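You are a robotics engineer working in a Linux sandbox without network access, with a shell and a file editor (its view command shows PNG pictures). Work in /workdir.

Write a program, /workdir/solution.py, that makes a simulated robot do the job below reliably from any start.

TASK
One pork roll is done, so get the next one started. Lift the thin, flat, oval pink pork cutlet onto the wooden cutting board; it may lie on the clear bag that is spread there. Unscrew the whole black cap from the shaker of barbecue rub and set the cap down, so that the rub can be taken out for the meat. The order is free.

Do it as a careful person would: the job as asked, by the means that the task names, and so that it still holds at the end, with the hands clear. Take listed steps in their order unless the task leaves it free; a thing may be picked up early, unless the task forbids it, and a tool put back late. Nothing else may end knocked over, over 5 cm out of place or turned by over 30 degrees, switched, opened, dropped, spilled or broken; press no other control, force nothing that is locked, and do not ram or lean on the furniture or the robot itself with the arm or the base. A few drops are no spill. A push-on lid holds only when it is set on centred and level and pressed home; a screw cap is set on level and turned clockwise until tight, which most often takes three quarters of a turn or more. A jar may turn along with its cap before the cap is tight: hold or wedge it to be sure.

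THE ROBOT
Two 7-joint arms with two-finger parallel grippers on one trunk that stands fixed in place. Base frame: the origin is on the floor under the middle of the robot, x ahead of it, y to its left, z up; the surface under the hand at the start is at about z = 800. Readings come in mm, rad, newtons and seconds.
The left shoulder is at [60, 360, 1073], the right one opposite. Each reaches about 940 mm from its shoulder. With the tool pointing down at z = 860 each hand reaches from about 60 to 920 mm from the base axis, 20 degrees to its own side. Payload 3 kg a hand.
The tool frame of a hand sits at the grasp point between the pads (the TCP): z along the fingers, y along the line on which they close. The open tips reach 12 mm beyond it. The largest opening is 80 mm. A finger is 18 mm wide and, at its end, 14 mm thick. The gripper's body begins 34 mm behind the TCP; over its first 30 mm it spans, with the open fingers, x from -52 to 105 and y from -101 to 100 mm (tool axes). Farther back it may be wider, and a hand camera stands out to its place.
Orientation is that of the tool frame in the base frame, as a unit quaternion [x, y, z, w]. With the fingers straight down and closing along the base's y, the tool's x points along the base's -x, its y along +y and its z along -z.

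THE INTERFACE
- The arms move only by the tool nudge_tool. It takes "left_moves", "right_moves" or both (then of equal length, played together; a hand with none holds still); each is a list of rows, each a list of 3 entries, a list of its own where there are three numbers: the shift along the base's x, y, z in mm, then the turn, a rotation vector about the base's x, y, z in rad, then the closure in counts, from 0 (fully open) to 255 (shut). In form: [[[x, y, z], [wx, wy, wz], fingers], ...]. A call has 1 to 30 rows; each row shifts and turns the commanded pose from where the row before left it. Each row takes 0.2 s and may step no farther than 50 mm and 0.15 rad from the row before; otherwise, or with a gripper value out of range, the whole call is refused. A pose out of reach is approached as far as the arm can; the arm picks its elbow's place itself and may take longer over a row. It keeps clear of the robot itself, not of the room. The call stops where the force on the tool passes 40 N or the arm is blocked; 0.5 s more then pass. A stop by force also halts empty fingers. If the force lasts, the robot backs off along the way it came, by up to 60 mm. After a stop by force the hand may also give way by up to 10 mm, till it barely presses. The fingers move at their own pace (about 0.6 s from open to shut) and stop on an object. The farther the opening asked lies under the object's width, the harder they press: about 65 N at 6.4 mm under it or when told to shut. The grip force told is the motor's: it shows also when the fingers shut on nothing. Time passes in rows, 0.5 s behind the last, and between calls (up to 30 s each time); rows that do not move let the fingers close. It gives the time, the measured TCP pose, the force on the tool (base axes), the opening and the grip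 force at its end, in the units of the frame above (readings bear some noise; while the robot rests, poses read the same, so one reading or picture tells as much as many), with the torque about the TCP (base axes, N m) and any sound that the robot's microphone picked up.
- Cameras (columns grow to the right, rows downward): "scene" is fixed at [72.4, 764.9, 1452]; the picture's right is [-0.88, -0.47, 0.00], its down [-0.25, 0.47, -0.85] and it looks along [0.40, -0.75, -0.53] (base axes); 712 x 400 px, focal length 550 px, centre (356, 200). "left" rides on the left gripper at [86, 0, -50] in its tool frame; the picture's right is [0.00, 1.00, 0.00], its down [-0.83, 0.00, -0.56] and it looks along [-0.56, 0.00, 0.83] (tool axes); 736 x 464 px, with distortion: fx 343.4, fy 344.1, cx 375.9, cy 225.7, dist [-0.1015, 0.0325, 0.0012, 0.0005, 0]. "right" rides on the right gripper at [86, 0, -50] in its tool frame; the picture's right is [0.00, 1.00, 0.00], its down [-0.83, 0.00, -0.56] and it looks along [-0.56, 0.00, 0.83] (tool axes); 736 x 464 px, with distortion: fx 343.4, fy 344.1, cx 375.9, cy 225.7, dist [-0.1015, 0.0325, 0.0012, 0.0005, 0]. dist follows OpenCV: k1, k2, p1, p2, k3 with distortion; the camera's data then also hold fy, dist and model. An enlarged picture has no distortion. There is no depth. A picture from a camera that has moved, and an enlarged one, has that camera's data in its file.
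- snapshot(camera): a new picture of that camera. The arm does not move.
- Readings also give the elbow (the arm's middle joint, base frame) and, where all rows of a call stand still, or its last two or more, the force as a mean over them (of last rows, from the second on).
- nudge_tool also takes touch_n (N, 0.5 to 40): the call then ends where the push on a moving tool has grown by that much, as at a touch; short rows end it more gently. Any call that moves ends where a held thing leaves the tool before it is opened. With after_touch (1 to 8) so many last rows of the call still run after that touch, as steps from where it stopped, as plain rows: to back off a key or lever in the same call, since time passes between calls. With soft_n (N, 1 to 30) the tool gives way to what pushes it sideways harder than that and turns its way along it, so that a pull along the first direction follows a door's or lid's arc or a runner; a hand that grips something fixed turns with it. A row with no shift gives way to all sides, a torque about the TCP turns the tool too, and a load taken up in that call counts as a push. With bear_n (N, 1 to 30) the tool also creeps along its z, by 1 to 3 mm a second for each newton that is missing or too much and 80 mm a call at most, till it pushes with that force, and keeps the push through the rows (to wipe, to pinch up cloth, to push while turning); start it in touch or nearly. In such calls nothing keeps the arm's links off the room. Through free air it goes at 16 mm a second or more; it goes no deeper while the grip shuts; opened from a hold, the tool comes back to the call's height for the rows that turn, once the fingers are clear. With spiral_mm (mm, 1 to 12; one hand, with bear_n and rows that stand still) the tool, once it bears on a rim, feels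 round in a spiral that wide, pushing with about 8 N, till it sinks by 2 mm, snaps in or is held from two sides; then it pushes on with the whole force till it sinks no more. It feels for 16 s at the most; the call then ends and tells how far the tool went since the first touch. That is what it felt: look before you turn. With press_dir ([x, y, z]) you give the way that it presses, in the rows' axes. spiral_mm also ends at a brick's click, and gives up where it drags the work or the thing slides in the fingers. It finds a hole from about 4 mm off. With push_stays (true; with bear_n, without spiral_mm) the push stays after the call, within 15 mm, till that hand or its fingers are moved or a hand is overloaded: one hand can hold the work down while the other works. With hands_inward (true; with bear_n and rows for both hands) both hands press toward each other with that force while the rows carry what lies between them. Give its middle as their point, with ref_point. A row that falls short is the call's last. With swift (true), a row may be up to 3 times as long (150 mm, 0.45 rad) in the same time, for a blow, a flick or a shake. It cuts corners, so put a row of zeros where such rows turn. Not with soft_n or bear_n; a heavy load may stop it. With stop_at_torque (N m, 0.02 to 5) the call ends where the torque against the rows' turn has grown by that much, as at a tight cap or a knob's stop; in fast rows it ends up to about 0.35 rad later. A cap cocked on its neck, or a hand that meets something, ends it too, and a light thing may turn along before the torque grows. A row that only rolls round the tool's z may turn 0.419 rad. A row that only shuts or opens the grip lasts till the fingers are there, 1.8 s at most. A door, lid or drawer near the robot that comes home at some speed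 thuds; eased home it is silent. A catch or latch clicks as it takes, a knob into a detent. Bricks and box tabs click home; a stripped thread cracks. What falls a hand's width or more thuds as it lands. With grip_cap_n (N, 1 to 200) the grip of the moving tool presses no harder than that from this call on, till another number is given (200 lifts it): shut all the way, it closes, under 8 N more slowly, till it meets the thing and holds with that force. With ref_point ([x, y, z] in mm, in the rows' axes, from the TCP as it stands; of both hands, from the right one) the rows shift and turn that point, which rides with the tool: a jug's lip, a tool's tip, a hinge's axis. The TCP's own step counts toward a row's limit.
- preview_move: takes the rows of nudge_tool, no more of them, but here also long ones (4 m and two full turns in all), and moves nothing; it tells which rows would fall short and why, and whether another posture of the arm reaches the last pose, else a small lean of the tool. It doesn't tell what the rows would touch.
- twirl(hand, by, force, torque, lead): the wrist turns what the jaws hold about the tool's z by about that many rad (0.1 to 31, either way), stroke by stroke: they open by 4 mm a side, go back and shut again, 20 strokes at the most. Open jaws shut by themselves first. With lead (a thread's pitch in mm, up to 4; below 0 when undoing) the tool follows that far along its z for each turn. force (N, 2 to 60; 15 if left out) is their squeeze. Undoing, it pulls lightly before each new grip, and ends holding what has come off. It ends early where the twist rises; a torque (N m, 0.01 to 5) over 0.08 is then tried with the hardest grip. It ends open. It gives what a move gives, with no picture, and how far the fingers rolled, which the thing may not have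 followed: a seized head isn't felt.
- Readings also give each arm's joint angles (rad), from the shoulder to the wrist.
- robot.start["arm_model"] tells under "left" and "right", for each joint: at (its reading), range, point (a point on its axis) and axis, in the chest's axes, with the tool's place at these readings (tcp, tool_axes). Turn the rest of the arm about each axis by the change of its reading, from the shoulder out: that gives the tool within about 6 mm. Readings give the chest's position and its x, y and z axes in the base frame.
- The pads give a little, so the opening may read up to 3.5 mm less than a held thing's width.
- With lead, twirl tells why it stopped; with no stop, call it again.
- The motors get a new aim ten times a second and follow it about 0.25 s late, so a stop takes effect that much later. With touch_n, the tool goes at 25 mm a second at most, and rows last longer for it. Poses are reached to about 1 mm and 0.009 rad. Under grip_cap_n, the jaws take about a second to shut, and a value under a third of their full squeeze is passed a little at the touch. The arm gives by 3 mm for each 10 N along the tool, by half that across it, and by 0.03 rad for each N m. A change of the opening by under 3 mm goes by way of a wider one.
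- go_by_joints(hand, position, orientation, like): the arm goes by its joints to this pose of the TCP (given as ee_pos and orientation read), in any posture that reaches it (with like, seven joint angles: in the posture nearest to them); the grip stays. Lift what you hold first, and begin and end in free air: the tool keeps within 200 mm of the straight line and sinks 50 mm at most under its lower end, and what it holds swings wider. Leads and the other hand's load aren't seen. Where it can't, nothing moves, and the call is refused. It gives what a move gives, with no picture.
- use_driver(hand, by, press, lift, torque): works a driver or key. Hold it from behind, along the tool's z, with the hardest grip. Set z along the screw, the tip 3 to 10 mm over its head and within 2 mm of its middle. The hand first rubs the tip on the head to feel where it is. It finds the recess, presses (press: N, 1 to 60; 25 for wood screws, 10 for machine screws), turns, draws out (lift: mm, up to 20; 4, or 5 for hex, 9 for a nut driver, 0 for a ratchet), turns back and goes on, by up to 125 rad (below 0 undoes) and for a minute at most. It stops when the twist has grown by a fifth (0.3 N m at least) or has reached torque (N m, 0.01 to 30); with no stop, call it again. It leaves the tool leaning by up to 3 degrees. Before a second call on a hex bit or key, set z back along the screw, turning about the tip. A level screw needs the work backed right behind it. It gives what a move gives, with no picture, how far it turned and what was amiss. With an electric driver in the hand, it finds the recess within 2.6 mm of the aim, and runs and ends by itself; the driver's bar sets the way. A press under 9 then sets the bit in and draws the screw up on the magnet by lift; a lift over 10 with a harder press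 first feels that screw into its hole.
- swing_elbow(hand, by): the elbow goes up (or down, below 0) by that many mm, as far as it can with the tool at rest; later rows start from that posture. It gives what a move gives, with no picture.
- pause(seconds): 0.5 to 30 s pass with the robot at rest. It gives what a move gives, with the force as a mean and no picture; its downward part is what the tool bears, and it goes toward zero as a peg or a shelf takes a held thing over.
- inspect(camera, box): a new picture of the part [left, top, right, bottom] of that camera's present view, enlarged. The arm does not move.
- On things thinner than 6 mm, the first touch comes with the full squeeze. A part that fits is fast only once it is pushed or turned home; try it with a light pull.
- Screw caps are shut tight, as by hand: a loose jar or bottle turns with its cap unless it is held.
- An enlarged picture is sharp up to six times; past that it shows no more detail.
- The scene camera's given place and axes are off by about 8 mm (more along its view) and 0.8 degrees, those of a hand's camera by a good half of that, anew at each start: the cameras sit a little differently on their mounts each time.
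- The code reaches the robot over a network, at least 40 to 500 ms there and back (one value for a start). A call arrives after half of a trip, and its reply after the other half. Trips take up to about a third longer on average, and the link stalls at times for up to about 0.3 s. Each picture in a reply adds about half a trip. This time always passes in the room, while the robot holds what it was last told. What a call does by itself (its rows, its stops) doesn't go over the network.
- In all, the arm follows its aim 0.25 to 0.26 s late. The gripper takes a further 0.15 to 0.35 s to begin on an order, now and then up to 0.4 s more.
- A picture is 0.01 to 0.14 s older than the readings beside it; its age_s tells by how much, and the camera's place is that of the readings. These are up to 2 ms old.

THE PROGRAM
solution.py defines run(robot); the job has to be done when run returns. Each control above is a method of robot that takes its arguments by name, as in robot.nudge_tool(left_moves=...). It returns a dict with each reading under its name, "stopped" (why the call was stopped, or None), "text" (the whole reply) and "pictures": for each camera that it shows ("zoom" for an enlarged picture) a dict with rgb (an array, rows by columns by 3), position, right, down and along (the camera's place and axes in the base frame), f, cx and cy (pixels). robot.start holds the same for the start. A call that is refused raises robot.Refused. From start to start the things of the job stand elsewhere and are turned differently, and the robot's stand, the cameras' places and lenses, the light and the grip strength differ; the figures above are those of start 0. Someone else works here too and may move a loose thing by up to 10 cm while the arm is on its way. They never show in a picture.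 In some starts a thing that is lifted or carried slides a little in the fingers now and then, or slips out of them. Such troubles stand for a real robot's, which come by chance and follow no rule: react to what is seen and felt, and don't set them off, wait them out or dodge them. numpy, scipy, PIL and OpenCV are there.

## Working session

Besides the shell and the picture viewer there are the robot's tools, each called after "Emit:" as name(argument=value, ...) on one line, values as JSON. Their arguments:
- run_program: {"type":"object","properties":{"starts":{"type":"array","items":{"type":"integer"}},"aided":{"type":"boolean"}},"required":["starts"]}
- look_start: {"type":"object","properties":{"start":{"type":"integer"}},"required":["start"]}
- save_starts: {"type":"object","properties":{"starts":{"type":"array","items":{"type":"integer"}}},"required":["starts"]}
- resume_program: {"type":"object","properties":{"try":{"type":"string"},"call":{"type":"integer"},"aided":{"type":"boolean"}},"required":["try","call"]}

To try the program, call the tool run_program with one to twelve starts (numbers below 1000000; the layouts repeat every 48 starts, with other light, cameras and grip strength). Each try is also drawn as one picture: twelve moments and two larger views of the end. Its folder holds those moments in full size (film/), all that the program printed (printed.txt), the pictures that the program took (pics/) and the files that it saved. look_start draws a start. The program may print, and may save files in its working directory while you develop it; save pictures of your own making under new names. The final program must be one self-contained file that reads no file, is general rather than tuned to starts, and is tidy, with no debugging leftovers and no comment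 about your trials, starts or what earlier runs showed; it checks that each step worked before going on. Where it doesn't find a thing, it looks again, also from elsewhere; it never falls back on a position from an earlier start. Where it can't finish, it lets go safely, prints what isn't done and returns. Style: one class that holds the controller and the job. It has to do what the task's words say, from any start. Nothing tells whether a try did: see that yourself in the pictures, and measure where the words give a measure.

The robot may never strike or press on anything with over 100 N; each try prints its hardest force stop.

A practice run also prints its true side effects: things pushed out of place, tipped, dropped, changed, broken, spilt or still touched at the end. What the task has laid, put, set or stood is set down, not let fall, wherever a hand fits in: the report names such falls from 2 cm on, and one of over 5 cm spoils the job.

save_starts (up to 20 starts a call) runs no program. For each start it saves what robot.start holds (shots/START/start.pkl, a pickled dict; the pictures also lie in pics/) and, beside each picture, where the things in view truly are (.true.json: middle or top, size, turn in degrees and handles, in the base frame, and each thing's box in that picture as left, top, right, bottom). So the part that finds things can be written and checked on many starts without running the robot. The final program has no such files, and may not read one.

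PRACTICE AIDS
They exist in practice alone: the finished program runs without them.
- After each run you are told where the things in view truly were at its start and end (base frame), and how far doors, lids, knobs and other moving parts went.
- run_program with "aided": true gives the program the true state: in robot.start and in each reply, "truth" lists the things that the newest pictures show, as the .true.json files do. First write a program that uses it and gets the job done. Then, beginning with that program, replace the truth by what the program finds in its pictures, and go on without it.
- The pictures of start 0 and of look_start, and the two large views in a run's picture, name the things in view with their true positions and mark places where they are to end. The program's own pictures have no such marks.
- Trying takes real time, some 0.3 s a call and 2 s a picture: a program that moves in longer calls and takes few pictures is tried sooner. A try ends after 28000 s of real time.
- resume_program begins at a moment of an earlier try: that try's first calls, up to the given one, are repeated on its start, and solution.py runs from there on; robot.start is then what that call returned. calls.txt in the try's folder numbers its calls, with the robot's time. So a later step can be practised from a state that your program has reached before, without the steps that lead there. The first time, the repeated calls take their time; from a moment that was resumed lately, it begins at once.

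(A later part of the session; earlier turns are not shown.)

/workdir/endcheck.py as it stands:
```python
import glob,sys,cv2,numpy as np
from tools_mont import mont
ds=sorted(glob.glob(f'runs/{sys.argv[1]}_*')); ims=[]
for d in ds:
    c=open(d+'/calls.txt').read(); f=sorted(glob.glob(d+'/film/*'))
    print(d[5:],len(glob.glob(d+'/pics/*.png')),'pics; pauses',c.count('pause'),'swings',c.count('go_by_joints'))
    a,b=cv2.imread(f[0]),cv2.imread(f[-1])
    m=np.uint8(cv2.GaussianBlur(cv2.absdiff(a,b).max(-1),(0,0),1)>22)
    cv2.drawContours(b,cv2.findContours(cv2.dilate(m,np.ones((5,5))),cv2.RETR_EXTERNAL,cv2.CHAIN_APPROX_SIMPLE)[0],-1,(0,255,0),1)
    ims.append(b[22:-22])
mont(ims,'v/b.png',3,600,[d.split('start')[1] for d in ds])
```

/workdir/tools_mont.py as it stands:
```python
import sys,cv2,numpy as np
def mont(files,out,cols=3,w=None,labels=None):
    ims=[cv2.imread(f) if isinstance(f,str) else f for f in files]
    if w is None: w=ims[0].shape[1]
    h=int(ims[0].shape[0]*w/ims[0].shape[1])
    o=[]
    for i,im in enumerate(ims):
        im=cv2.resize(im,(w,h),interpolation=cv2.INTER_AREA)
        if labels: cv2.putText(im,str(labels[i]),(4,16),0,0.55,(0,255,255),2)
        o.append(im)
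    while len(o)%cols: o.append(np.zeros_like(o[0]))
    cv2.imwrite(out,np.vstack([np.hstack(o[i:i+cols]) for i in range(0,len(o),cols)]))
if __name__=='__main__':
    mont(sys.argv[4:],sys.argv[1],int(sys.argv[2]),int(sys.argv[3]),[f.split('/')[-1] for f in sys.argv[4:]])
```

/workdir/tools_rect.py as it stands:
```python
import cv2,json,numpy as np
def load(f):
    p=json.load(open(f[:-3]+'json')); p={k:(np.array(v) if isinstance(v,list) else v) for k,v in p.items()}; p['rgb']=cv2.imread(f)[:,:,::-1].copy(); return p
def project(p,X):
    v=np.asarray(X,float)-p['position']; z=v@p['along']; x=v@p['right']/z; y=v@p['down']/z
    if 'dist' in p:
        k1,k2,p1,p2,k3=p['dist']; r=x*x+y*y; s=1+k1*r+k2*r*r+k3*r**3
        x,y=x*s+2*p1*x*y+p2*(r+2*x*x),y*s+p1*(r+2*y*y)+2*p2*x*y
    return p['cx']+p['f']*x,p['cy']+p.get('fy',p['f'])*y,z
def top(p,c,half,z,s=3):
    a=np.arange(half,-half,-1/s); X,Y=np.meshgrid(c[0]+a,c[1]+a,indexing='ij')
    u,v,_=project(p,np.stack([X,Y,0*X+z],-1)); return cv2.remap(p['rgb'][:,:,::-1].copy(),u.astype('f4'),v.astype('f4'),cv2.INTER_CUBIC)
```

View /workdir/v/b.png

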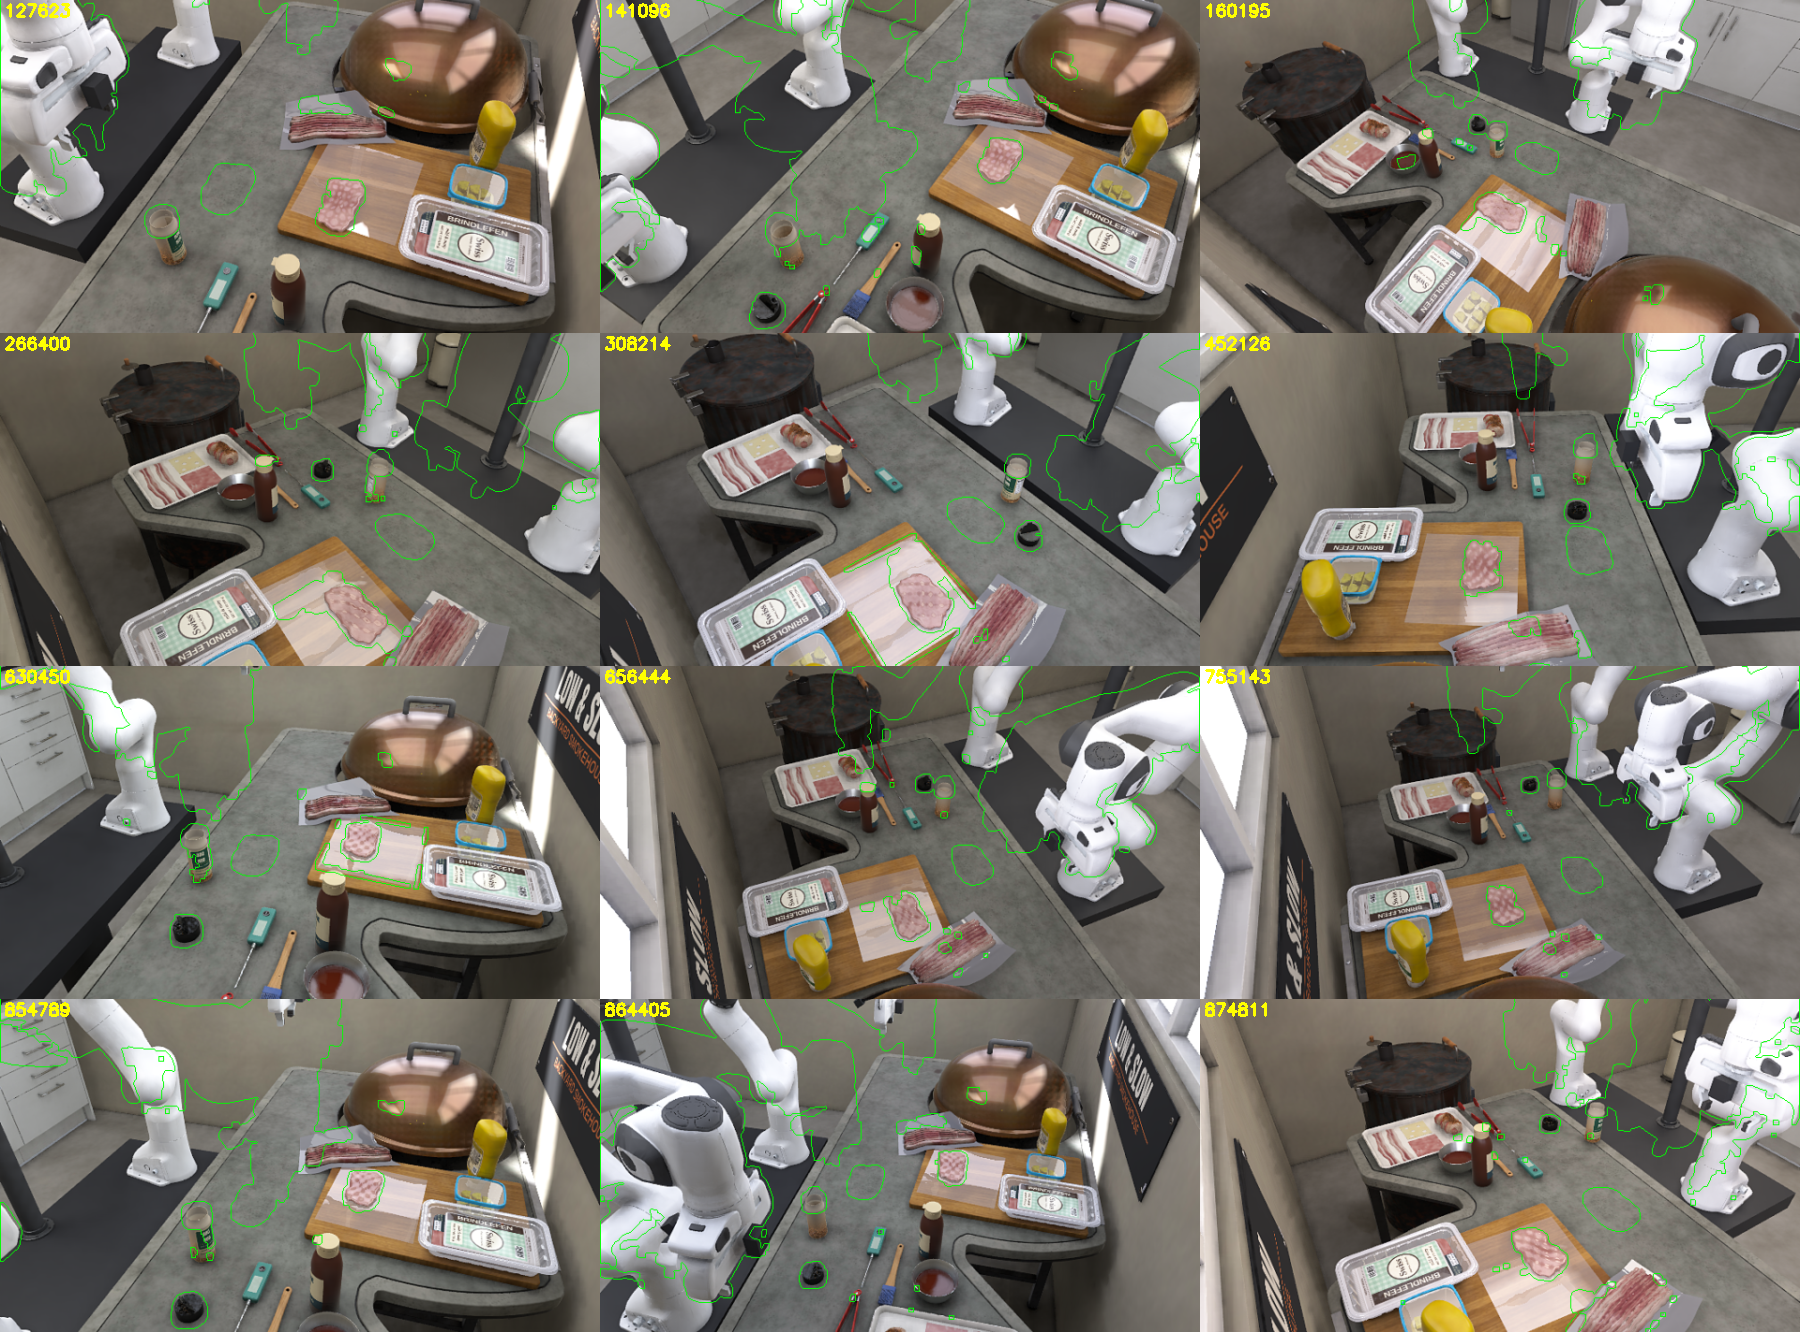

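Emit:
run_program(starts=[858204,677146,436922,254157,596620,783199,636281,936998,568792,717809,216260,881769])

```text
start 858204: the program ran to its end; ended at 211 s after 127 calls; force stops 0; side effects: none; picture: runs/039_start858204/film.png
truly, at the start (base frame, mm): pounded pork cutlet middle [399.0, 304.0, 804.0]; cutting board top [840.0, 387.0, 820.0], turned -90.0 degrees; barbecue rub shaker middle [316.0, 224.0, 865.0], turned 8.0 degrees; sauce flip lid middle [659.0, 20.0, 991.0], turned to -0.0 degrees (shut 0.0, open 150.0); shaker flap middle [323.0, 223.0, 947.0], turned to 62.0 degrees (shut 0.0, open 130.0); barbecue sauce bottle middle [660.0, 20.0, 893.0], turned -90.0 degrees; black sifter cap middle [316.0, 224.0, 925.0], turned 8.0 degrees; button middle [505.0, 70.0, 817.0], slid to -0.0 (shut 0.0, open 2.0); probe thermometer middle [505.0, -15.0, 808.0], turned -90.0 degrees; pastry brush middle [575.0, -60.0, 806.0], turned -90.0 degrees; steel sauce bowl middle [690.0, -85.0, 826.0], turned -90.0 degrees; tongs middle [518.0, -286.0, 815.0], turned -90.0 degrees
truly, at the end (base frame, mm): pounded pork cutlet middle [668.0, 350.0, 824.0]; cutting board top [840.0, 387.0, 820.0], turned -90.0 degrees; barbecue rub shaker middle [318.0, 224.0, 865.0], turned 7.0 degrees; smoker lid middle [599.0, -711.0, 872.0], turned to -0.0 degrees (shut 0.0, open 102.0); slab of sliced bacon middle [604.0, 574.0, 826.0]
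truly, parts that move: sauce flip lid turns from 0 (shut) to 150 (open) degrees: -0 at the start, -0 to -0 on the way, -0 at the end; shaker flap turns from 0 (shut) to 130 (open) degrees: 62 at the start, 61.9 to 62 on the way, 61.9 at the end; button slides from 0 (shut) to 2 (open) mm: -0 at the start, -0 to -0 on the way, -0 at the end; smoker lid turns from 0 (shut) to 102 (open) degrees: -0 at the start, -0 to -0 on the way, -0 at the end
Done: laying the cutlet on the board.
Done: taking the cap off.

start 677146: the program ran to its end; ended at 228 s after 130 calls; force stops 0; side effects: none; picture: runs/039_start677146/film.png
truly, at the start (base frame, mm): pounded pork cutlet middle [499.0, 204.0, 804.0]; cutting board top [940.0, 287.0, 820.0], turned -90.0 degrees; barbecue rub shaker middle [523.0, -93.0, 865.0], turned 67.0 degrees; sauce flip lid middle [759.0, -80.0, 991.0], turned to -0.0 degrees (shut 0.0, open 150.0); shaker flap middle [527.0, -88.0, 947.0], turned to 62.0 degrees (shut 0.0, open 130.0); black sifter cap middle [523.0, -93.0, 925.0], turned 67.0 degrees; barbecue sauce bottle middle [760.0, -80.0, 893.0], turned -90.0 degrees; pastry brush middle [675.0, -160.0, 806.0], turned -90.0 degrees; steel sauce bowl middle [790.0, -185.0, 826.0], turned -90.0 degrees; probe thermometer middle [605.0, -115.0, 808.0], turned -90.0 degrees; tongs middle [618.0, -386.0, 815.0], turned -90.0 degrees; button middle [605.0, -30.0, 817.0], slid to -0.0 (shut 0.0, open 2.0); bacon-wrapped pork roll middle [730.0, -392.0, 826.0]; ham slice middle [837.0, -337.0, 803.0]; white prep tray middle [835.0, -390.0, 808.0], turned -90.0 degrees; slab of sliced bacon middle [704.0, 474.0, 826.0]
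truly, at the end (base frame, mm): pounded pork cutlet middle [759.0, 307.0, 824.0]; cutting board top [940.0, 287.0, 820.0], turned -90.0 degrees; barbecue rub shaker middle [522.0, -93.0, 865.0], turned 67.0 degrees
truly, parts that move: sauce flip lid turns from 0 (shut) to 150 (open) degrees: -0 at the start, -0 to -0 on the way, -0 at the end; shaker flap turns from 0 (shut) to 130 (open) degrees: 62 at the start, 61.9 to 62 on the way, 61.9 at the end; button slides from 0 (shut) to 2 (open) mm: -0 at the start, -0 to -0 on the way, -0 at the end
Done: laying the cutlet on the board.
Done: taking the cap off.

start 436922: the program ran to its end; ended at 214 s after 125 calls; force stops 0; side effects: none; picture: runs/039_start436922/film.png
truly, at the start (base frame, mm): pounded pork cutlet middle [449.0, 154.0, 804.0]; cutting board top [890.0, 237.0, 820.0], turned -90.0 degrees; barbecue rub shaker middle [500.0, 39.0, 865.0], turned -2.0 degrees; shaker flap middle [506.0, 37.0, 947.0], turned to 62.0 degrees (shut 0.0, open 130.0); sauce flip lid middle [709.0, -130.0, 991.0], turned to -0.0 degrees (shut 0.0, open 150.0); black sifter cap middle [500.0, 39.0, 925.0], turned -2.0 degrees; barbecue sauce bottle middle [710.0, -130.0, 893.0], turned -90.0 degrees; button middle [555.0, -80.0, 817.0], slid to -0.0 (shut 0.0, open 2.0); probe thermometer middle [555.0, -165.0, 808.0], turned -90.0 degrees; pastry brush middle [625.0, -210.0, 806.0], turned -90.0 degrees; slab of sliced bacon middle [654.0, 424.0, 826.0]; bacon wrapper middle [646.0, 448.0, 818.0]; steel sauce bowl middle [740.0, -235.0, 826.0], turned -90.0 degrees; clear zip bag middle [767.0, 237.0, 820.0]
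truly, at the end (base frame, mm): pounded pork cutlet middle [727.0, 267.0, 824.0]; cutting board top [890.0, 237.0, 820.0], turned -90.0 degrees; barbecue rub shaker middle [499.0, 38.0, 865.0], turned -2.0 degrees; tongs middle [568.0, -436.0, 815.0], turned -90.0 degrees
truly, parts that move: shaker flap turns from 0 (shut) to 130 (open) degrees: 62 at the start, 61.9 to 62 on the way, 61.9 at the end; sauce flip lid turns from 0 (shut) to 150 (open) degrees: -0 at the start, -0 to -0 on the way, -0 at the end; button slides from 0 (shut) to 2 (open) mm: -0 at the start, -0 to -0 on the way, -0 at the end
Done: laying the cutlet on the board.
Done: taking the cap off.

start 254157: the program ran to its end; ended at 277 s after 158 calls; force stops 0; side effects: none; picture: runs/039_start254157/film.png
truly, at the start (base frame, mm): pounded pork cutlet middle [499.0, 254.0, 804.0]; cutting board top [940.0, 337.0, 820.0], turned -90.0 degrees; barbecue rub shaker middle [355.0, 271.0, 865.0], turned -6.0 degrees; shaker flap middle [361.0, 268.0, 947.0], turned to 62.0 degrees (shut 0.0, open 130.0); sauce flip lid middle [759.0, -30.0, 991.0], turned to -0.0 degrees (shut 0.0, open 150.0); black sifter cap middle [355.0, 271.0, 925.0], turned -6.0 degrees; barbecue sauce bottle middle [760.0, -30.0, 893.0], turned -90.0 degrees; button middle [605.0, 20.0, 817.0], slid to -0.0 (shut 0.0, open 2.0); probe thermometer middle [605.0, -65.0, 808.0], turned -90.0 degrees; pastry brush middle [675.0, -110.0, 806.0], turned -90.0 degrees; steel sauce bowl middle [790.0, -135.0, 826.0], turned -90.0 degrees
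truly, at the end (base frame, mm): pounded pork cutlet middle [782.0, 359.0, 824.0]; cutting board top [940.0, 337.0, 820.0], turned -90.0 degrees; barbecue rub shaker middle [356.0, 267.0, 865.0], turned 3.0 degrees; shaker flap middle [415.0, 379.0, 834.0], turned to 61.9 degrees (shut 0.0, open 130.0); black sifter cap middle [419.0, 384.0, 811.0], turned -114.0 degrees
truly, parts that move: shaker flap turns from 0 (shut) to 130 (open) degrees: 62 at the start, 61.9 to 62 on the way, 61.9 at the end; sauce flip lid turns from 0 (shut) to 150 (open) degrees: -0 at the start, -0 to -0 on the way, -0 at the end; button slides from 0 (shut) to 2 (open) mm: -0 at the start, -0 to -0 on the way, -0 at the end
Done: laying the cutlet on the board.
Done: taking the cap off.

start 596620: the program ran to its end; ended at 256 s after 126 calls; force stops 0; side effects: none; picture: runs/039_start596620/film.png
truly, at the start (base frame, mm): pounded pork cutlet middle [499.0, 204.0, 804.0]; cutting board top [940.0, 287.0, 820.0], turned -90.0 degrees; barbecue rub shaker middle [528.0, 20.0, 865.0], turned 6.0 degrees; shaker flap middle [535.0, 19.0, 947.0], turned to 62.0 degrees (shut 0.0, open 130.0); black sifter cap middle [528.0, 20.0, 925.0], turned 6.0 degrees; sauce flip lid middle [759.0, -80.0, 991.0], turned to -0.0 degrees (shut 0.0, open 150.0); probe thermometer middle [605.0, -115.0, 808.0], turned -90.0 degrees; button middle [605.0, -30.0, 817.0], slid to -0.0 (shut 0.0, open 2.0); barbecue sauce bottle middle [760.0, -80.0, 893.0], turned -90.0 degrees; pastry brush middle [675.0, -160.0, 806.0], turned -90.0 degrees; slab of sliced bacon middle [704.0, 474.0, 826.0]; bacon wrapper middle [696.0, 498.0, 818.0]; tongs middle [618.0, -386.0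, 815.0], turned -90.0 degrees; steel sauce bowl middle [790.0, -185.0, 826.0], turned -90.0 degrees; clear zip bag middle [816.0, 287.0, 820.0]; bacon-wrapped pork roll middle [730.0, -392.0, 826.0]
truly, at the end (base frame, mm): pounded pork cutlet middle [778.0, 310.0, 824.0]; cutting board top [940.0, 287.0, 820.0], turned -90.0 degrees; barbecue rub shaker middle [528.0, 20.0, 865.0], turned 6.0 degrees
truly, parts that move: shaker flap turns from 0 (shut) to 130 (open) degrees: 62 at the start, 61.8 to 62 on the way, 61.8 at the end; sauce flip lid turns from 0 (shut) to 150 (open) degrees: -0 at the start, -0 to -0 on the way, -0 at the end; button slides from 0 (shut) to 2 (open) mm: -0 at the start, -0 to -0 on the way, -0 at the end
Done: laying the cutlet on the board.
Done: taking the cap off.

start 783199: the program ran to its end; ended at 246 s after 126 calls; force stops 0; side effects: none; picture: runs/039_start783199/film.png
truly, at the start (base frame, mm): pounded pork cutlet middle [499.0, 204.0, 804.0]; cutting board top [940.0, 287.0, 820.0], turned -90.0 degrees; barbecue rub shaker middle [373.0, -70.0, 865.0], turned -16.0 degrees; sauce flip lid middle [759.0, -80.0, 991.0], turned to -0.0 degrees (shut 0.0, open 150.0); barbecue sauce bottle middle [760.0, -80.0, 893.0], turned -90.0 degrees; pastry brush middle [675.0, -160.0, 806.0], turned -90.0 degrees; probe thermometer middle [605.0, -115.0, 808.0], turned -90.0 degrees; button middle [605.0, -30.0, 817.0], slid to -0.0 (shut 0.0, open 2.0); shaker flap middle [378.0, -74.0, 947.0], turned to 62.0 degrees (shut 0.0, open 130.0); steel sauce bowl middle [790.0, -185.0, 826.0], turned -90.0 degrees; black sifter cap middle [373.0, -70.0, 925.0], turned -16.0 degrees; slab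 of sliced bacon middle [704.0, 474.0, 826.0]; tongs middle [618.0, -386.0, 815.0], turned -90.0 degrees; bacon wrapper middle [696.0, 498.0, 818.0]; bacon-wrapped pork roll middle [730.0, -392.0, 826.0]; ham slice middle [837.0, -337.0, 803.0]
truly, at the end (base frame, mm): pounded pork cutlet middle [779.0, 319.0, 824.0]; cutting board top [940.0, 287.0, 820.0], turned -90.0 degrees; barbecue rub shaker middle [372.0, -72.0, 865.0], turned -13.0 degrees
truly, parts that move: sauce flip lid turns from 0 (shut) to 150 (open) degrees: -0 at the start, -0 to -0 on the way, -0 at the end; button slides from 0 (shut) to 2 (open) mm: -0 at the start, -0 to -0 on the way, -0 at the end; shaker flap turns from 0 (shut) to 130 (open) degrees: 62 at the start, 61.8 to 62 on the way, 61.8 at the end
Done: laying the cutlet on the board.
Done: taking the cap off.

start 636281: the program ran to its end; ended at 246 s after 129 calls; force stops 0; side effects: none; picture: runs/039_start636281/film.png
truly, at the start (base frame, mm): pounded pork cutlet middle [399.0, 404.0, 804.0]; cutting board top [840.0, 487.0, 820.0], turned -90.0 degrees; barbecue rub shaker middle [407.0, 285.0, 865.0], turned 124.0 degrees; shaker flap middle [405.0, 291.0, 947.0], turned to 62.0 degrees (shut 0.0, open 130.0); sauce flip lid middle [659.0, 120.0, 991.0], turned to -0.0 degrees (shut 0.0, open 150.0); black sifter cap middle [407.0, 285.0, 925.0], turned 124.0 degrees; probe thermometer middle [505.0, 85.0, 808.0], turned -90.0 degrees; button middle [505.0, 170.0, 817.0], slid to -0.0 (shut 0.0, open 2.0); pastry brush middle [575.0, 40.0, 806.0], turned -90.0 degrees; barbecue sauce bottle middle [660.0, 120.0, 893.0], turned -90.0 degrees; tongs middle [518.0, -186.0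, 815.0], turned -90.0 degrees; slab of sliced bacon middle [604.0, 674.0, 826.0]; steel sauce bowl middle [690.0, 15.0, 826.0], turned -90.0 degrees; bacon wrapper middle [596.0, 698.0, 818.0]; bacon-wrapped pork roll middle [630.0, -192.0, 826.0]; clear zip bag middle [717.0, 487.0, 820.0]
truly, at the end (base frame, mm): pounded pork cutlet middle [664.0, 428.0, 824.0]; cutting board top [840.0, 487.0, 820.0], turned -90.0 degrees; barbecue rub shaker middle [406.0, 282.0, 865.0], turned 131.0 degrees; shaker flap middle [410.0, 452.0, 834.0], turned to 61.8 degrees (shut 0.0, open 130.0); smoker lid middle [599.0, -611.0, 872.0], turned to -0.0 degrees (shut 0.0, open 102.0); black sifter cap middle [407.0, 446.0, 811.0], turned 78.0 degrees
truly, parts that move: shaker flap turns from 0 (shut) to 130 (open) degrees: 62 at the start, 61.8 to 62 on the way, 61.8 at the end; sauce flip lid turns from 0 (shut) to 150 (open) degrees: -0 at the start, -0 to -0 on the way, -0 at the end; button slides from 0 (shut) to 2 (open) mm: -0 at the start, -0 to -0 on the way, -0 at the end; smoker lid turns from 0 (shut) to 102 (open) degrees: -0 at the start, -0 to -0 on the way, -0 at the end
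Done: laying the cutlet on the board.
Done: taking the cap off.

start 936998: the program ran to its end; ended at 219 s after 127 calls; force stops 0; side effects: none; picture: runs/039_start936998/film.png
truly, at the start (base frame, mm): pounded pork cutlet middle [399.0, 104.0, 804.0]; cutting board top [840.0, 187.0, 820.0], turned -90.0 degrees; barbecue rub shaker middle [317.0, -156.0, 865.0], turned 150.0 degrees; sauce flip lid middle [659.0, -180.0, 991.0], turned to -0.0 degrees (shut 0.0, open 150.0); shaker flap middle [312.0, -151.0, 947.0], turned to 62.0 degrees (shut 0.0, open 130.0); black sifter cap middle [317.0, -156.0, 925.0], turned 150.0 degrees; barbecue sauce bottle middle [660.0, -180.0, 893.0], turned -90.0 degrees; probe thermometer middle [505.0, -215.0, 808.0], turned -90.0 degrees; button middle [505.0, -130.0, 817.0], slid to -0.0 (shut 0.0, open 2.0); pastry brush middle [575.0, -260.0, 806.0], turned -90.0 degrees; steel sauce bowl middle [690.0, -285.0, 826.0], turned -90.0 degrees; slab of sliced bacon middle [604.0, 374.0, 826.0]; tongs middle [518.0, -486.0, 815.0], turned -90.0 degrees; bacon wrapper middle [596.0, 398.0, 818.0]; clear zip bag middle [717.0, 187.0, 820.0]; bacon-wrapped pork roll middle [630.0, -492.0, 826.0]
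truly, at the end (base frame, mm): pounded pork cutlet middle [677.0, 220.0, 824.0]; cutting board top [840.0, 187.0, 820.0], turned -90.0 degrees; barbecue rub shaker middle [319.0, -156.0, 865.0], turned 151.0 degrees; tongs middle [518.0, -486.0, 815.0], turned -90.0 degrees
truly, parts that move: sauce flip lid turns from 0 (shut) to 150 (open) degrees: -0 at the start, -0 to -0 on the way, -0 at the end; shaker flap turns from 0 (shut) to 130 (open) degrees: 62 at the start, 61.9 to 62 on the way, 61.9 at the end; button slides from 0 (shut) to 2 (open) mm: -0 at the start, -0 to -0 on the way, -0 at the end
Done: laying the cutlet on the board.
Done: taking the cap off.

start 568792: the program ran to its end; ended at 227 s after 125 calls; force stops 0; side effects: none; picture: runs/039_start568792/film.png
truly, at the start (base frame, mm): pounded pork cutlet middle [449.0, 454.0, 804.0]; cutting board top [890.0, 537.0, 820.0], turned -90.0 degrees; barbecue rub shaker middle [389.0, 113.0, 865.0], turned 89.0 degrees; shaker flap middle [391.0, 119.0, 947.0], turned to 62.0 degrees (shut 0.0, open 130.0); sauce flip lid middle [709.0, 170.0, 991.0], turned to -0.0 degrees (shut 0.0, open 150.0); black sifter cap middle [389.0, 113.0, 925.0], turned 89.0 degrees; barbecue sauce bottle middle [710.0, 170.0, 893.0], turned -90.0 degrees; pastry brush middle [625.0, 90.0, 806.0], turned -90.0 degrees; tongs middle [568.0, -136.0, 815.0], turned -90.0 degrees; probe thermometer middle [555.0, 135.0, 808.0], turned -90.0 degrees; bacon-wrapped pork roll middle [680.0, -142.0, 826.0]; steel sauce bowl middle [740.0, 65.0, 826.0], turned -90.0 degrees; button middle [555.0, 220.0, 817.0], slid to -0.0 (shut 0.0, open 2.0)
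truly, at the end (base frame, mm): pounded pork cutlet middle [727.0, 465.0, 824.0]; cutting board top [890.0, 537.0, 820.0], turned -90.0 degrees; barbecue rub shaker middle [389.0, 113.0, 865.0], turned 89.0 degrees; smoker lid middle [649.0, -561.0, 872.0], turned to -0.0 degrees (shut 0.0, open 102.0)
truly, parts that move: shaker flap turns from 0 (shut) to 130 (open) degrees: 62 at the start, 61.8 to 62 on the way, 61.8 at the end; sauce flip lid turns from 0 (shut) to 150 (open) degrees: -0 at the start, -0 to -0 on the way, -0 at the end; button slides from 0 (shut) to 2 (open) mm: -0 at the start, -0 to -0 on the way, -0 at the end; smoker lid turns from 0 (shut) to 102 (open) degrees: -0 at the start, -0 to -0 on the way, -0 at the end
Done: laying the cutlet on the board.
Done: taking the cap off.

start 717809: the program ran to its end; ended at 208 s after 125 calls; force stops 0; side effects: none; picture: runs/039_start717809/film.png
truly, at the start (base frame, mm): pounded pork cutlet middle [499.0, 204.0, 804.0]; cutting board top [940.0, 287.0, 820.0], turned -90.0 degrees; barbecue rub shaker middle [537.0, -2.0, 865.0], turned 158.0 degrees; sauce flip lid middle [759.0, -80.0, 991.0], turned to -0.0 degrees (shut 0.0, open 150.0); shaker flap middle [532.0, 2.0, 947.0], turned to 62.0 degrees (shut 0.0, open 130.0); black sifter cap middle [537.0, -2.0, 925.0], turned 158.0 degrees; barbecue sauce bottle middle [760.0, -80.0, 893.0], turned -90.0 degrees; button middle [605.0, -30.0, 817.0], slid to -0.0 (shut 0.0, open 2.0); probe thermometer middle [605.0, -115.0, 808.0], turned -90.0 degrees; pastry brush middle [675.0, -160.0, 806.0], turned -90.0 degrees; steel sauce bowl middle [790.0, -185.0, 826.0], turned -90.0 degrees; slab of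 sliced bacon middle [704.0, 474.0, 826.0]; bacon wrapper middle [696.0, 498.0, 818.0]; tongs middle [618.0, -386.0, 815.0], turned -90.0 degrees; bacon-wrapped pork roll middle [730.0, -392.0, 826.0]
truly, at the end (base frame, mm): pounded pork cutlet middle [783.0, 314.0, 824.0]; cutting board top [940.0, 287.0, 820.0], turned -90.0 degrees; barbecue rub shaker middle [537.0, -3.0, 865.0], turned 158.0 degrees
truly, parts that move: sauce flip lid turns from 0 (shut) to 150 (open) degrees: -0 at the start, -0 to -0 on the way, -0 at the end; shaker flap turns from 0 (shut) to 130 (open) degrees: 62 at the start, 61.9 to 62 on the way, 61.9 at the end; button slides from 0 (shut) to 2 (open) mm: -0 at the start, -0 to -0 on the way, -0 at the end
Done: laying the cutlet on the board.
Done: taking the cap off.

start 216260: the program ran to its end; ended at 212 s after 126 calls; force stops 0; side effects: none; picture: runs/039_start216260/film.png
truly, at the start (base frame, mm): pounded pork cutlet middle [399.0, 304.0, 804.0]; cutting board top [840.0, 387.0, 820.0], turned -90.0 degrees; barbecue rub shaker middle [313.0, -59.0, 865.0], turned 177.0 degrees; shaker flap middle [307.0, -57.0, 947.0], turned to 62.0 degrees (shut 0.0, open 130.0); black sifter cap middle [313.0, -59.0, 925.0], turned 177.0 degrees; sauce flip lid middle [659.0, 20.0, 991.0], turned to -0.0 degrees (shut 0.0, open 150.0); probe thermometer middle [505.0, -15.0, 808.0], turned -90.0 degrees; button middle [505.0, 70.0, 817.0], slid to -0.0 (shut 0.0, open 2.0); barbecue sauce bottle middle [660.0, 20.0, 893.0], turned -90.0 degrees; pastry brush middle [575.0, -60.0, 806.0], turned -90.0 degrees; tongs middle [518.0, -286.0, 815.0], turned -90.0 degrees; slab of sliced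 bacon middle [604.0, 574.0, 826.0]; bacon wrapper middle [596.0, 598.0, 818.0]; steel sauce bowl middle [690.0, -85.0, 826.0], turned -90.0 degrees; bacon-wrapped pork roll middle [630.0, -292.0, 826.0]; clear zip bag middle [716.0, 387.0, 820.0]
truly, at the end (base frame, mm): pounded pork cutlet middle [682.0, 314.0, 824.0]; cutting board top [840.0, 387.0, 820.0], turned -90.0 degrees; barbecue rub shaker middle [313.0, -59.0, 865.0], turned 176.0 degrees; smoker lid middle [599.0, -711.0, 872.0], turned to -0.0 degrees (shut 0.0, open 102.0); slab of sliced bacon middle [604.0, 574.0, 826.0]
truly, parts that move: shaker flap turns from 0 (shut) to 130 (open) degrees: 62 at the start, 61.9 to 62 on the way, 61.9 at the end; sauce flip lid turns from 0 (shut) to 150 (open) degrees: -0 at the start, -0 to -0 on the way, -0 at the end; button slides from 0 (shut) to 2 (open) mm: -0 at the start, -0 to -0 on the way, -0 at the end; smoker lid turns from 0 (shut) to 102 (open) degrees: -0 at the start, -0 to -0 on the way, -0 at the end
Done: laying the cutlet on the board.
Done: taking the cap off.

start 881769: the program ran to its end; ended at 231 s after 126 calls; force stops 0; side effects: none; picture: runs/039_start881769/film.png
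truly, at the start (base frame, mm): pounded pork cutlet middle [399.0, -96.0, 804.0]; cutting board top [840.0, -13.0, 820.0], turned -90.0 degrees; barbecue rub shaker middle [261.0, -89.0, 865.0], turned 38.0 degrees; sauce flip lid middle [659.0, -380.0, 991.0], turned to -0.0 degrees (shut 0.0, open 150.0); slab of sliced bacon middle [604.0, 174.0, 826.0]; bacon wrapper middle [596.0, 198.0, 818.0]; shaker flap middle [267.0, -87.0, 947.0], turned to 62.0 degrees (shut 0.0, open 130.0); barbecue sauce bottle middle [660.0, -380.0, 893.0], turned -90.0 degrees; button middle [505.0, -330.0, 817.0], slid to -0.0 (shut 0.0, open 2.0); black sifter cap middle [261.0, -89.0, 925.0], turned 38.0 degrees; probe thermometer middle [505.0, -415.0, 808.0], turned -90.0 degrees; clear zip bag middle [716.0, -13.0, 820.0]; pastry brush middle [575.0, -460.0, 806.0], turned -90.0 degrees
truly, at the end (base frame, mm): pounded pork cutlet middle [686.0, 21.0, 824.0]; cutting board top [840.0, -13.0, 820.0], turned -90.0 degrees; barbecue rub shaker middle [259.0, -92.0, 865.0], turned 47.0 degrees; sauce flip lid middle [659.0, -380.0, 991.0], turned to -0.0 degrees (shut 0.0, open 150.0); barbecue sauce bottle middle [660.0, -380.0, 893.0], turned -90.0 degrees
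truly, parts that move: sauce flip lid turns from 0 (shut) to 150 (open) degrees: -0 at the start, -0 to -0 on the way, -0 at the end; shaker flap turns from 0 (shut) to 130 (open) degrees: 62 at the start, 61.8 to 62 on the way, 61.8 at the end; button slides from 0 (shut) to 2 (open) mm: -0 at the start, -0 to -0 on the way, -0 at the end; kettle lid vent turns from 0 (shut) to 45 (open) degrees: 45 at the start, 45 to 45 on the way, 45 at the end
Done: laying the cutlet on the board.
Done: taking the cap off.
```

```bash
cd /workdir && OMP_NUM_THREADS=1 python3 bagturn.py 039; python3 endcheck.py 039; md5sum solution.py runs/039_start881769/solution.py
```

```text
039_start216260 start -5.5 turn -0.1 shift 0  fit 0.13 0.12
039_start254157 start -5.2 turn -0.3 shift 5  fit 0.12 0.12
039_start436922 start -4.6 turn 0.4 shift 1  fit 0.10 0.11
039_start568792 start -4.2 turn -0.1 shift 0  fit 0.12 0.11
039_start596620 start -5.1 turn 0.3 shift 1  fit 0.12 0.12
039_start636281 start -4.7 turn -0.3 shift 0  fit 0.13 0.12
039_start677146 start -4.9 turn 2.1 shift 7  fit 0.12 0.12
039_start717809 start -4.6 turn 0.0 shift 0  fit 0.12 0.12
039_start783199 start -4.5 turn -1.2 shift 2  fit 0.12 0.12
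039_start858204 start -5.2 turn -0.2 shift 0  fit 0.13 0.13
039_start881769 start -5.4 turn 0.0 shift 0  fit 0.12 0.12
039_start936998 start -5.6 turn -0.2 shift 0  fit 0.13 0.13
039_start216260 33 pics; pauses 1 swings 2
039_start254157 43 pics; pauses 1 swings 2
039_start436922 33 pics; pauses 1 swings 2
039_start568792 33 pics; pauses 1 swings 2
039_start596620 33 pics; pauses 1 swings 2
039_start636281 33 pics; pauses 1 swings 2
039_start677146 33 pics; pauses 1 swings 2
039_start717809 33 pics; pauses 1 swings 2
039_start783199 33 pics; pauses 1 swings 2
039_start858204 33 pics; pauses 1 swings 2
039_start881769 33 pics; pauses 1 swings 2
039_start936998 33 pics; pauses 1 swings 2
7e366923353a0015e373cc449726afa4  solution.py
7e366923353a0015e373cc449726afa4  runs/039_start881769/solution.py
```

View /workdir/v/b.png

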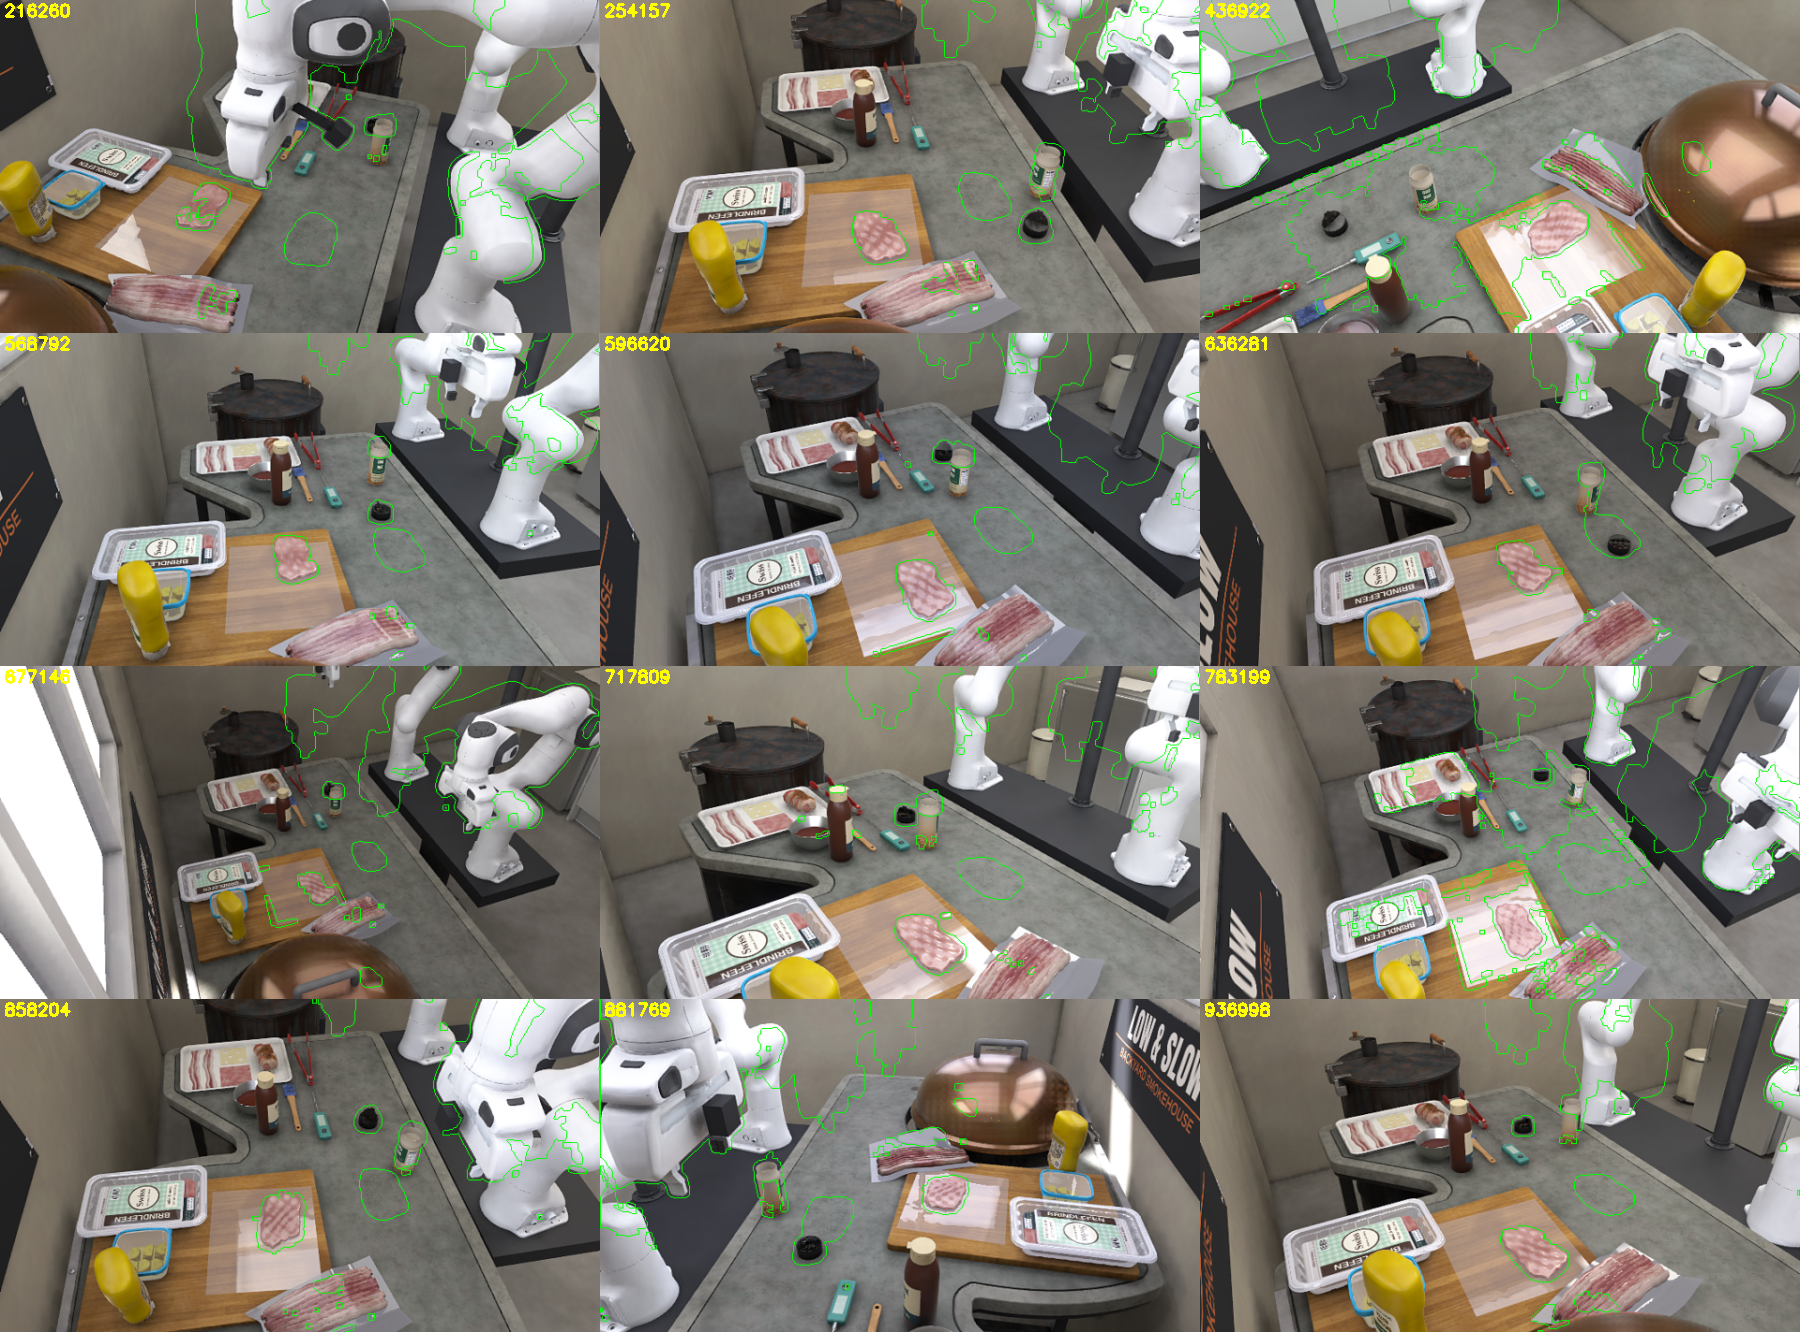

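```bash
cd /workdir; md5sum solution.py src/job.py; ls runs | grep 254157; d=$(ls -d runs/*254157* | tail -1); cat $d/printed.txt; echo; cut -c1-220 $d/calls.txt | head -90; ls $d/pics | grep png
```

```text
7e366923353a0015e373cc449726afa4  solution.py
7e366923353a0015e373cc449726afa4  src/job.py
039_start254157
Done: laying the cutlet on the board.
Done: taking the cap off.

1 2.0 s nudge_tool
2 4.1 s nudge_tool
3 4.2 s snapshot
4 4.4 s snapshot
5 7.1 s nudge_tool
6 8.9 s nudge_tool
7 9.0 s snapshot
8 9.2 s snapshot
9 11.1 s nudge_tool
10 12.7 s nudge_tool
11 12.8 s snapshot
12 13.0 s snapshot
13 22.7 s nudge_tool
14 23.5 s nudge_tool
15 26.5 s nudge_tool
16 26.6 s snapshot
17 28.1 s nudge_tool
18 28.2 s snapshot
19 29.7 s nudge_tool
20 29.9 s snapshot
21 34.7 s nudge_tool
22 37.3 s nudge_tool
23 38.5 s nudge_tool
24 44.8 s nudge_tool
25 46.9 s nudge_tool
26 49.3 s nudge_tool
27 50.8 s nudge_tool
28 52.4 s nudge_tool
29 53.6 s nudge_tool
30 53.7 s snapshot
31 56.0 s nudge_tool
32 58.3 s nudge_tool
33 58.4 s snapshot
34 58.6 s snapshot
35 60.5 s nudge_tool
36 62.4 s nudge_tool
37 62.5 s snapshot
38 62.7 s snapshot
39 64.5 s nudge_tool
40 67.0 s nudge_tool
41 67.1 s snapshot
42 67.3 s snapshot
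43 77.3 s nudge_tool
44 79.8 s nudge_tool
45 80.0 s snapshot
46 81.4 s nudge_tool
47 81.5 s snapshot
48 83.0 s nudge_tool
49 83.1 s snapshot
50 88.2 s nudge_tool
51 90.9 s nudge_tool
52 92.1 s nudge_tool
53 98.3 s nudge_tool
54 99.8 s nudge_tool
55 102.2 s nudge_tool
56 105.8 s pause
57 109.1 s nudge_tool
58 111.4 s nudge_tool
59 112.6 s nudge_tool
60 114.0 s nudge_tool
61 116.4 s nudge_tool
62 117.8 s nudge_tool
63 118.0 s snapshot
64 120.9 s nudge_tool
65 123.1 s nudge_tool
66 123.2 s snapshot
67 123.5 s snapshot
68 125.4 s nudge_tool
69 128.0 s nudge_tool
70 128.1 s snapshot
71 128.3 s snapshot
72 130.1 s nudge_tool
73 131.8 s nudge_tool
74 132.6 s nudge_tool
75 132.7 s snapshot
76 132.9 s snapshot
77 139.9 s nudge_tool
78 141.5 s nudge_tool
79 143.7 s nudge_tool
80 143.8 s snapshot
81 144.1 s snapshot
82 146.0 s nudge_tool
83 148.6 s nudge_tool
84 148.7 s snapshot
85 148.9 s snapshot
86 152.9 s nudge_tool
87 156.4 s go_by_joints
88 161.5 s nudge_tool
89 161.6 s snapshot
90 167.4 s nudge_tool
000_left.png
000_right.png
000_scene.png
003_left.png
004_right.png
008_left.png
009_right.png
013_left.png
014_right.png
019_left.png
022_left.png
024_left.png
037_left.png
041_left.png
042_right.png
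046_left.png
047_right.png
050_left.png
051_right.png
055_left.png
057_left.png
060_left.png
078_left.png
082_left.png
083_right.png
087_left.png
088_right.png
092_left.png
093_right.png
098_left.png
099_right.png
103_left.png
104_right.png
109_left.png
111_left.png
114_left.png
116_left.png
118_left.png
120_left.png
122_left.png
125_left.png
177_left.png
179_left.png
```

```bash
cd /workdir; wc -l solution.py; grep -n "def " solution.py
```

```text
779 solution.py
47:def unit(angle):
51:def bearing(vector):
55:def length(vector):
59:def at(place, height):
63:def ramp(value, zero, one):
67:def attitude(yaw, pitch):
71:def box_gap(points, centre, yaw, low, high):
78:def hand_gap(points, place, yaw):
84:def circle(centre, radius):
88:def disc(width):
92:def room(free):
97:def read(cells, places):
102:def sample(view, places, height):
123:def share(views, height, test):
132:def pinkness(colour):
137:def is_table(colour):
142:def is_black(colour):
148:def is_wood(colour):
153:def is_wood_or_bag(colour):
159:def things_on(bare, shaker):
166:def find_cutlet(views, board):
195:def find_board(views):
215:def find_shaker(views):
223:        def ring(radius, angles, height):
241:def fit_cap(view, place):
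256:def is_open(view, shaker):
262:def find_loose_cap(views, region):
275:    def __init__(self, robot):
287:    def call(self, control, **arguments):
292:    def position(self, hand):
295:    def width(self, hand):
298:    def shoulder(self, hand):
301:    def reach(self, hand, place):
306:    def twist(self, hand, place, yaw):
311:    def angles(self, hand):
317:    def row(self, hand, shift=NONE, turn=NONE):
320:    def play(self, hand, rows, **options):
328:    def grip(self, hand, opening, rows=1, **options):
332:    def move(self, hand, goal, yaw=None, pitch=0.0, step=45.0, **options):
346:    def go(self, hand, goal, yaw=None, pitch=0.0, **options):
355:    def rise(self, hand, height=HOVER):
359:    def swing(self, hand, goal, yaw, pitch, joints):
364:    def park(self, hand):
373:    def force(self, hand):
379:    def chain(self, hand, joints):
392:    def posture(self, hand, goal, yaw, pitch, joints):
408:    def look(self, hand):
423:    def survey(self, stations):
435:    def search(self, name, find, views):
449:    def move_cutlet(self):
471:    def shaker_gap(self, place, yaw):
475:    def shaker_between(self, place, spot, yaw):
481:    def plan_carry(self, cutlet, board):
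503:    def approach(self, hand, place, yaw, board):
516:    def pinch(self, hand, place, board):
533:    def holds_cutlet(self, hand):
538:    def carry(self, hand, spot, height):
549:    def remove_cap(self):
582:    def hold_place(self, shaker, heading, back=0.0, height=HOLD):
586:    def plan_hold(self, shaker, bare, blocked):
611:    def hold_shaker(self, holder, shaker, heading, joints):
638:    def spans_shaker(self, hand):
642:    def unscrew(self, turner, shaker, heading, maybe_loose):
660:    def lift_cap(self, hand):
671:    def plan_set_down(self, turner, shaker, heading, bare):
696:    def set_cap_down(self, hand, spot, yaw):
708:    def holds_cap(self, hand):
712:    def fetch_cap(self, shaker, bare):
739:    def release_shaker(self, holder):
753:    def let_go(self):
767:    def work(self):
778:def run(robot):
```

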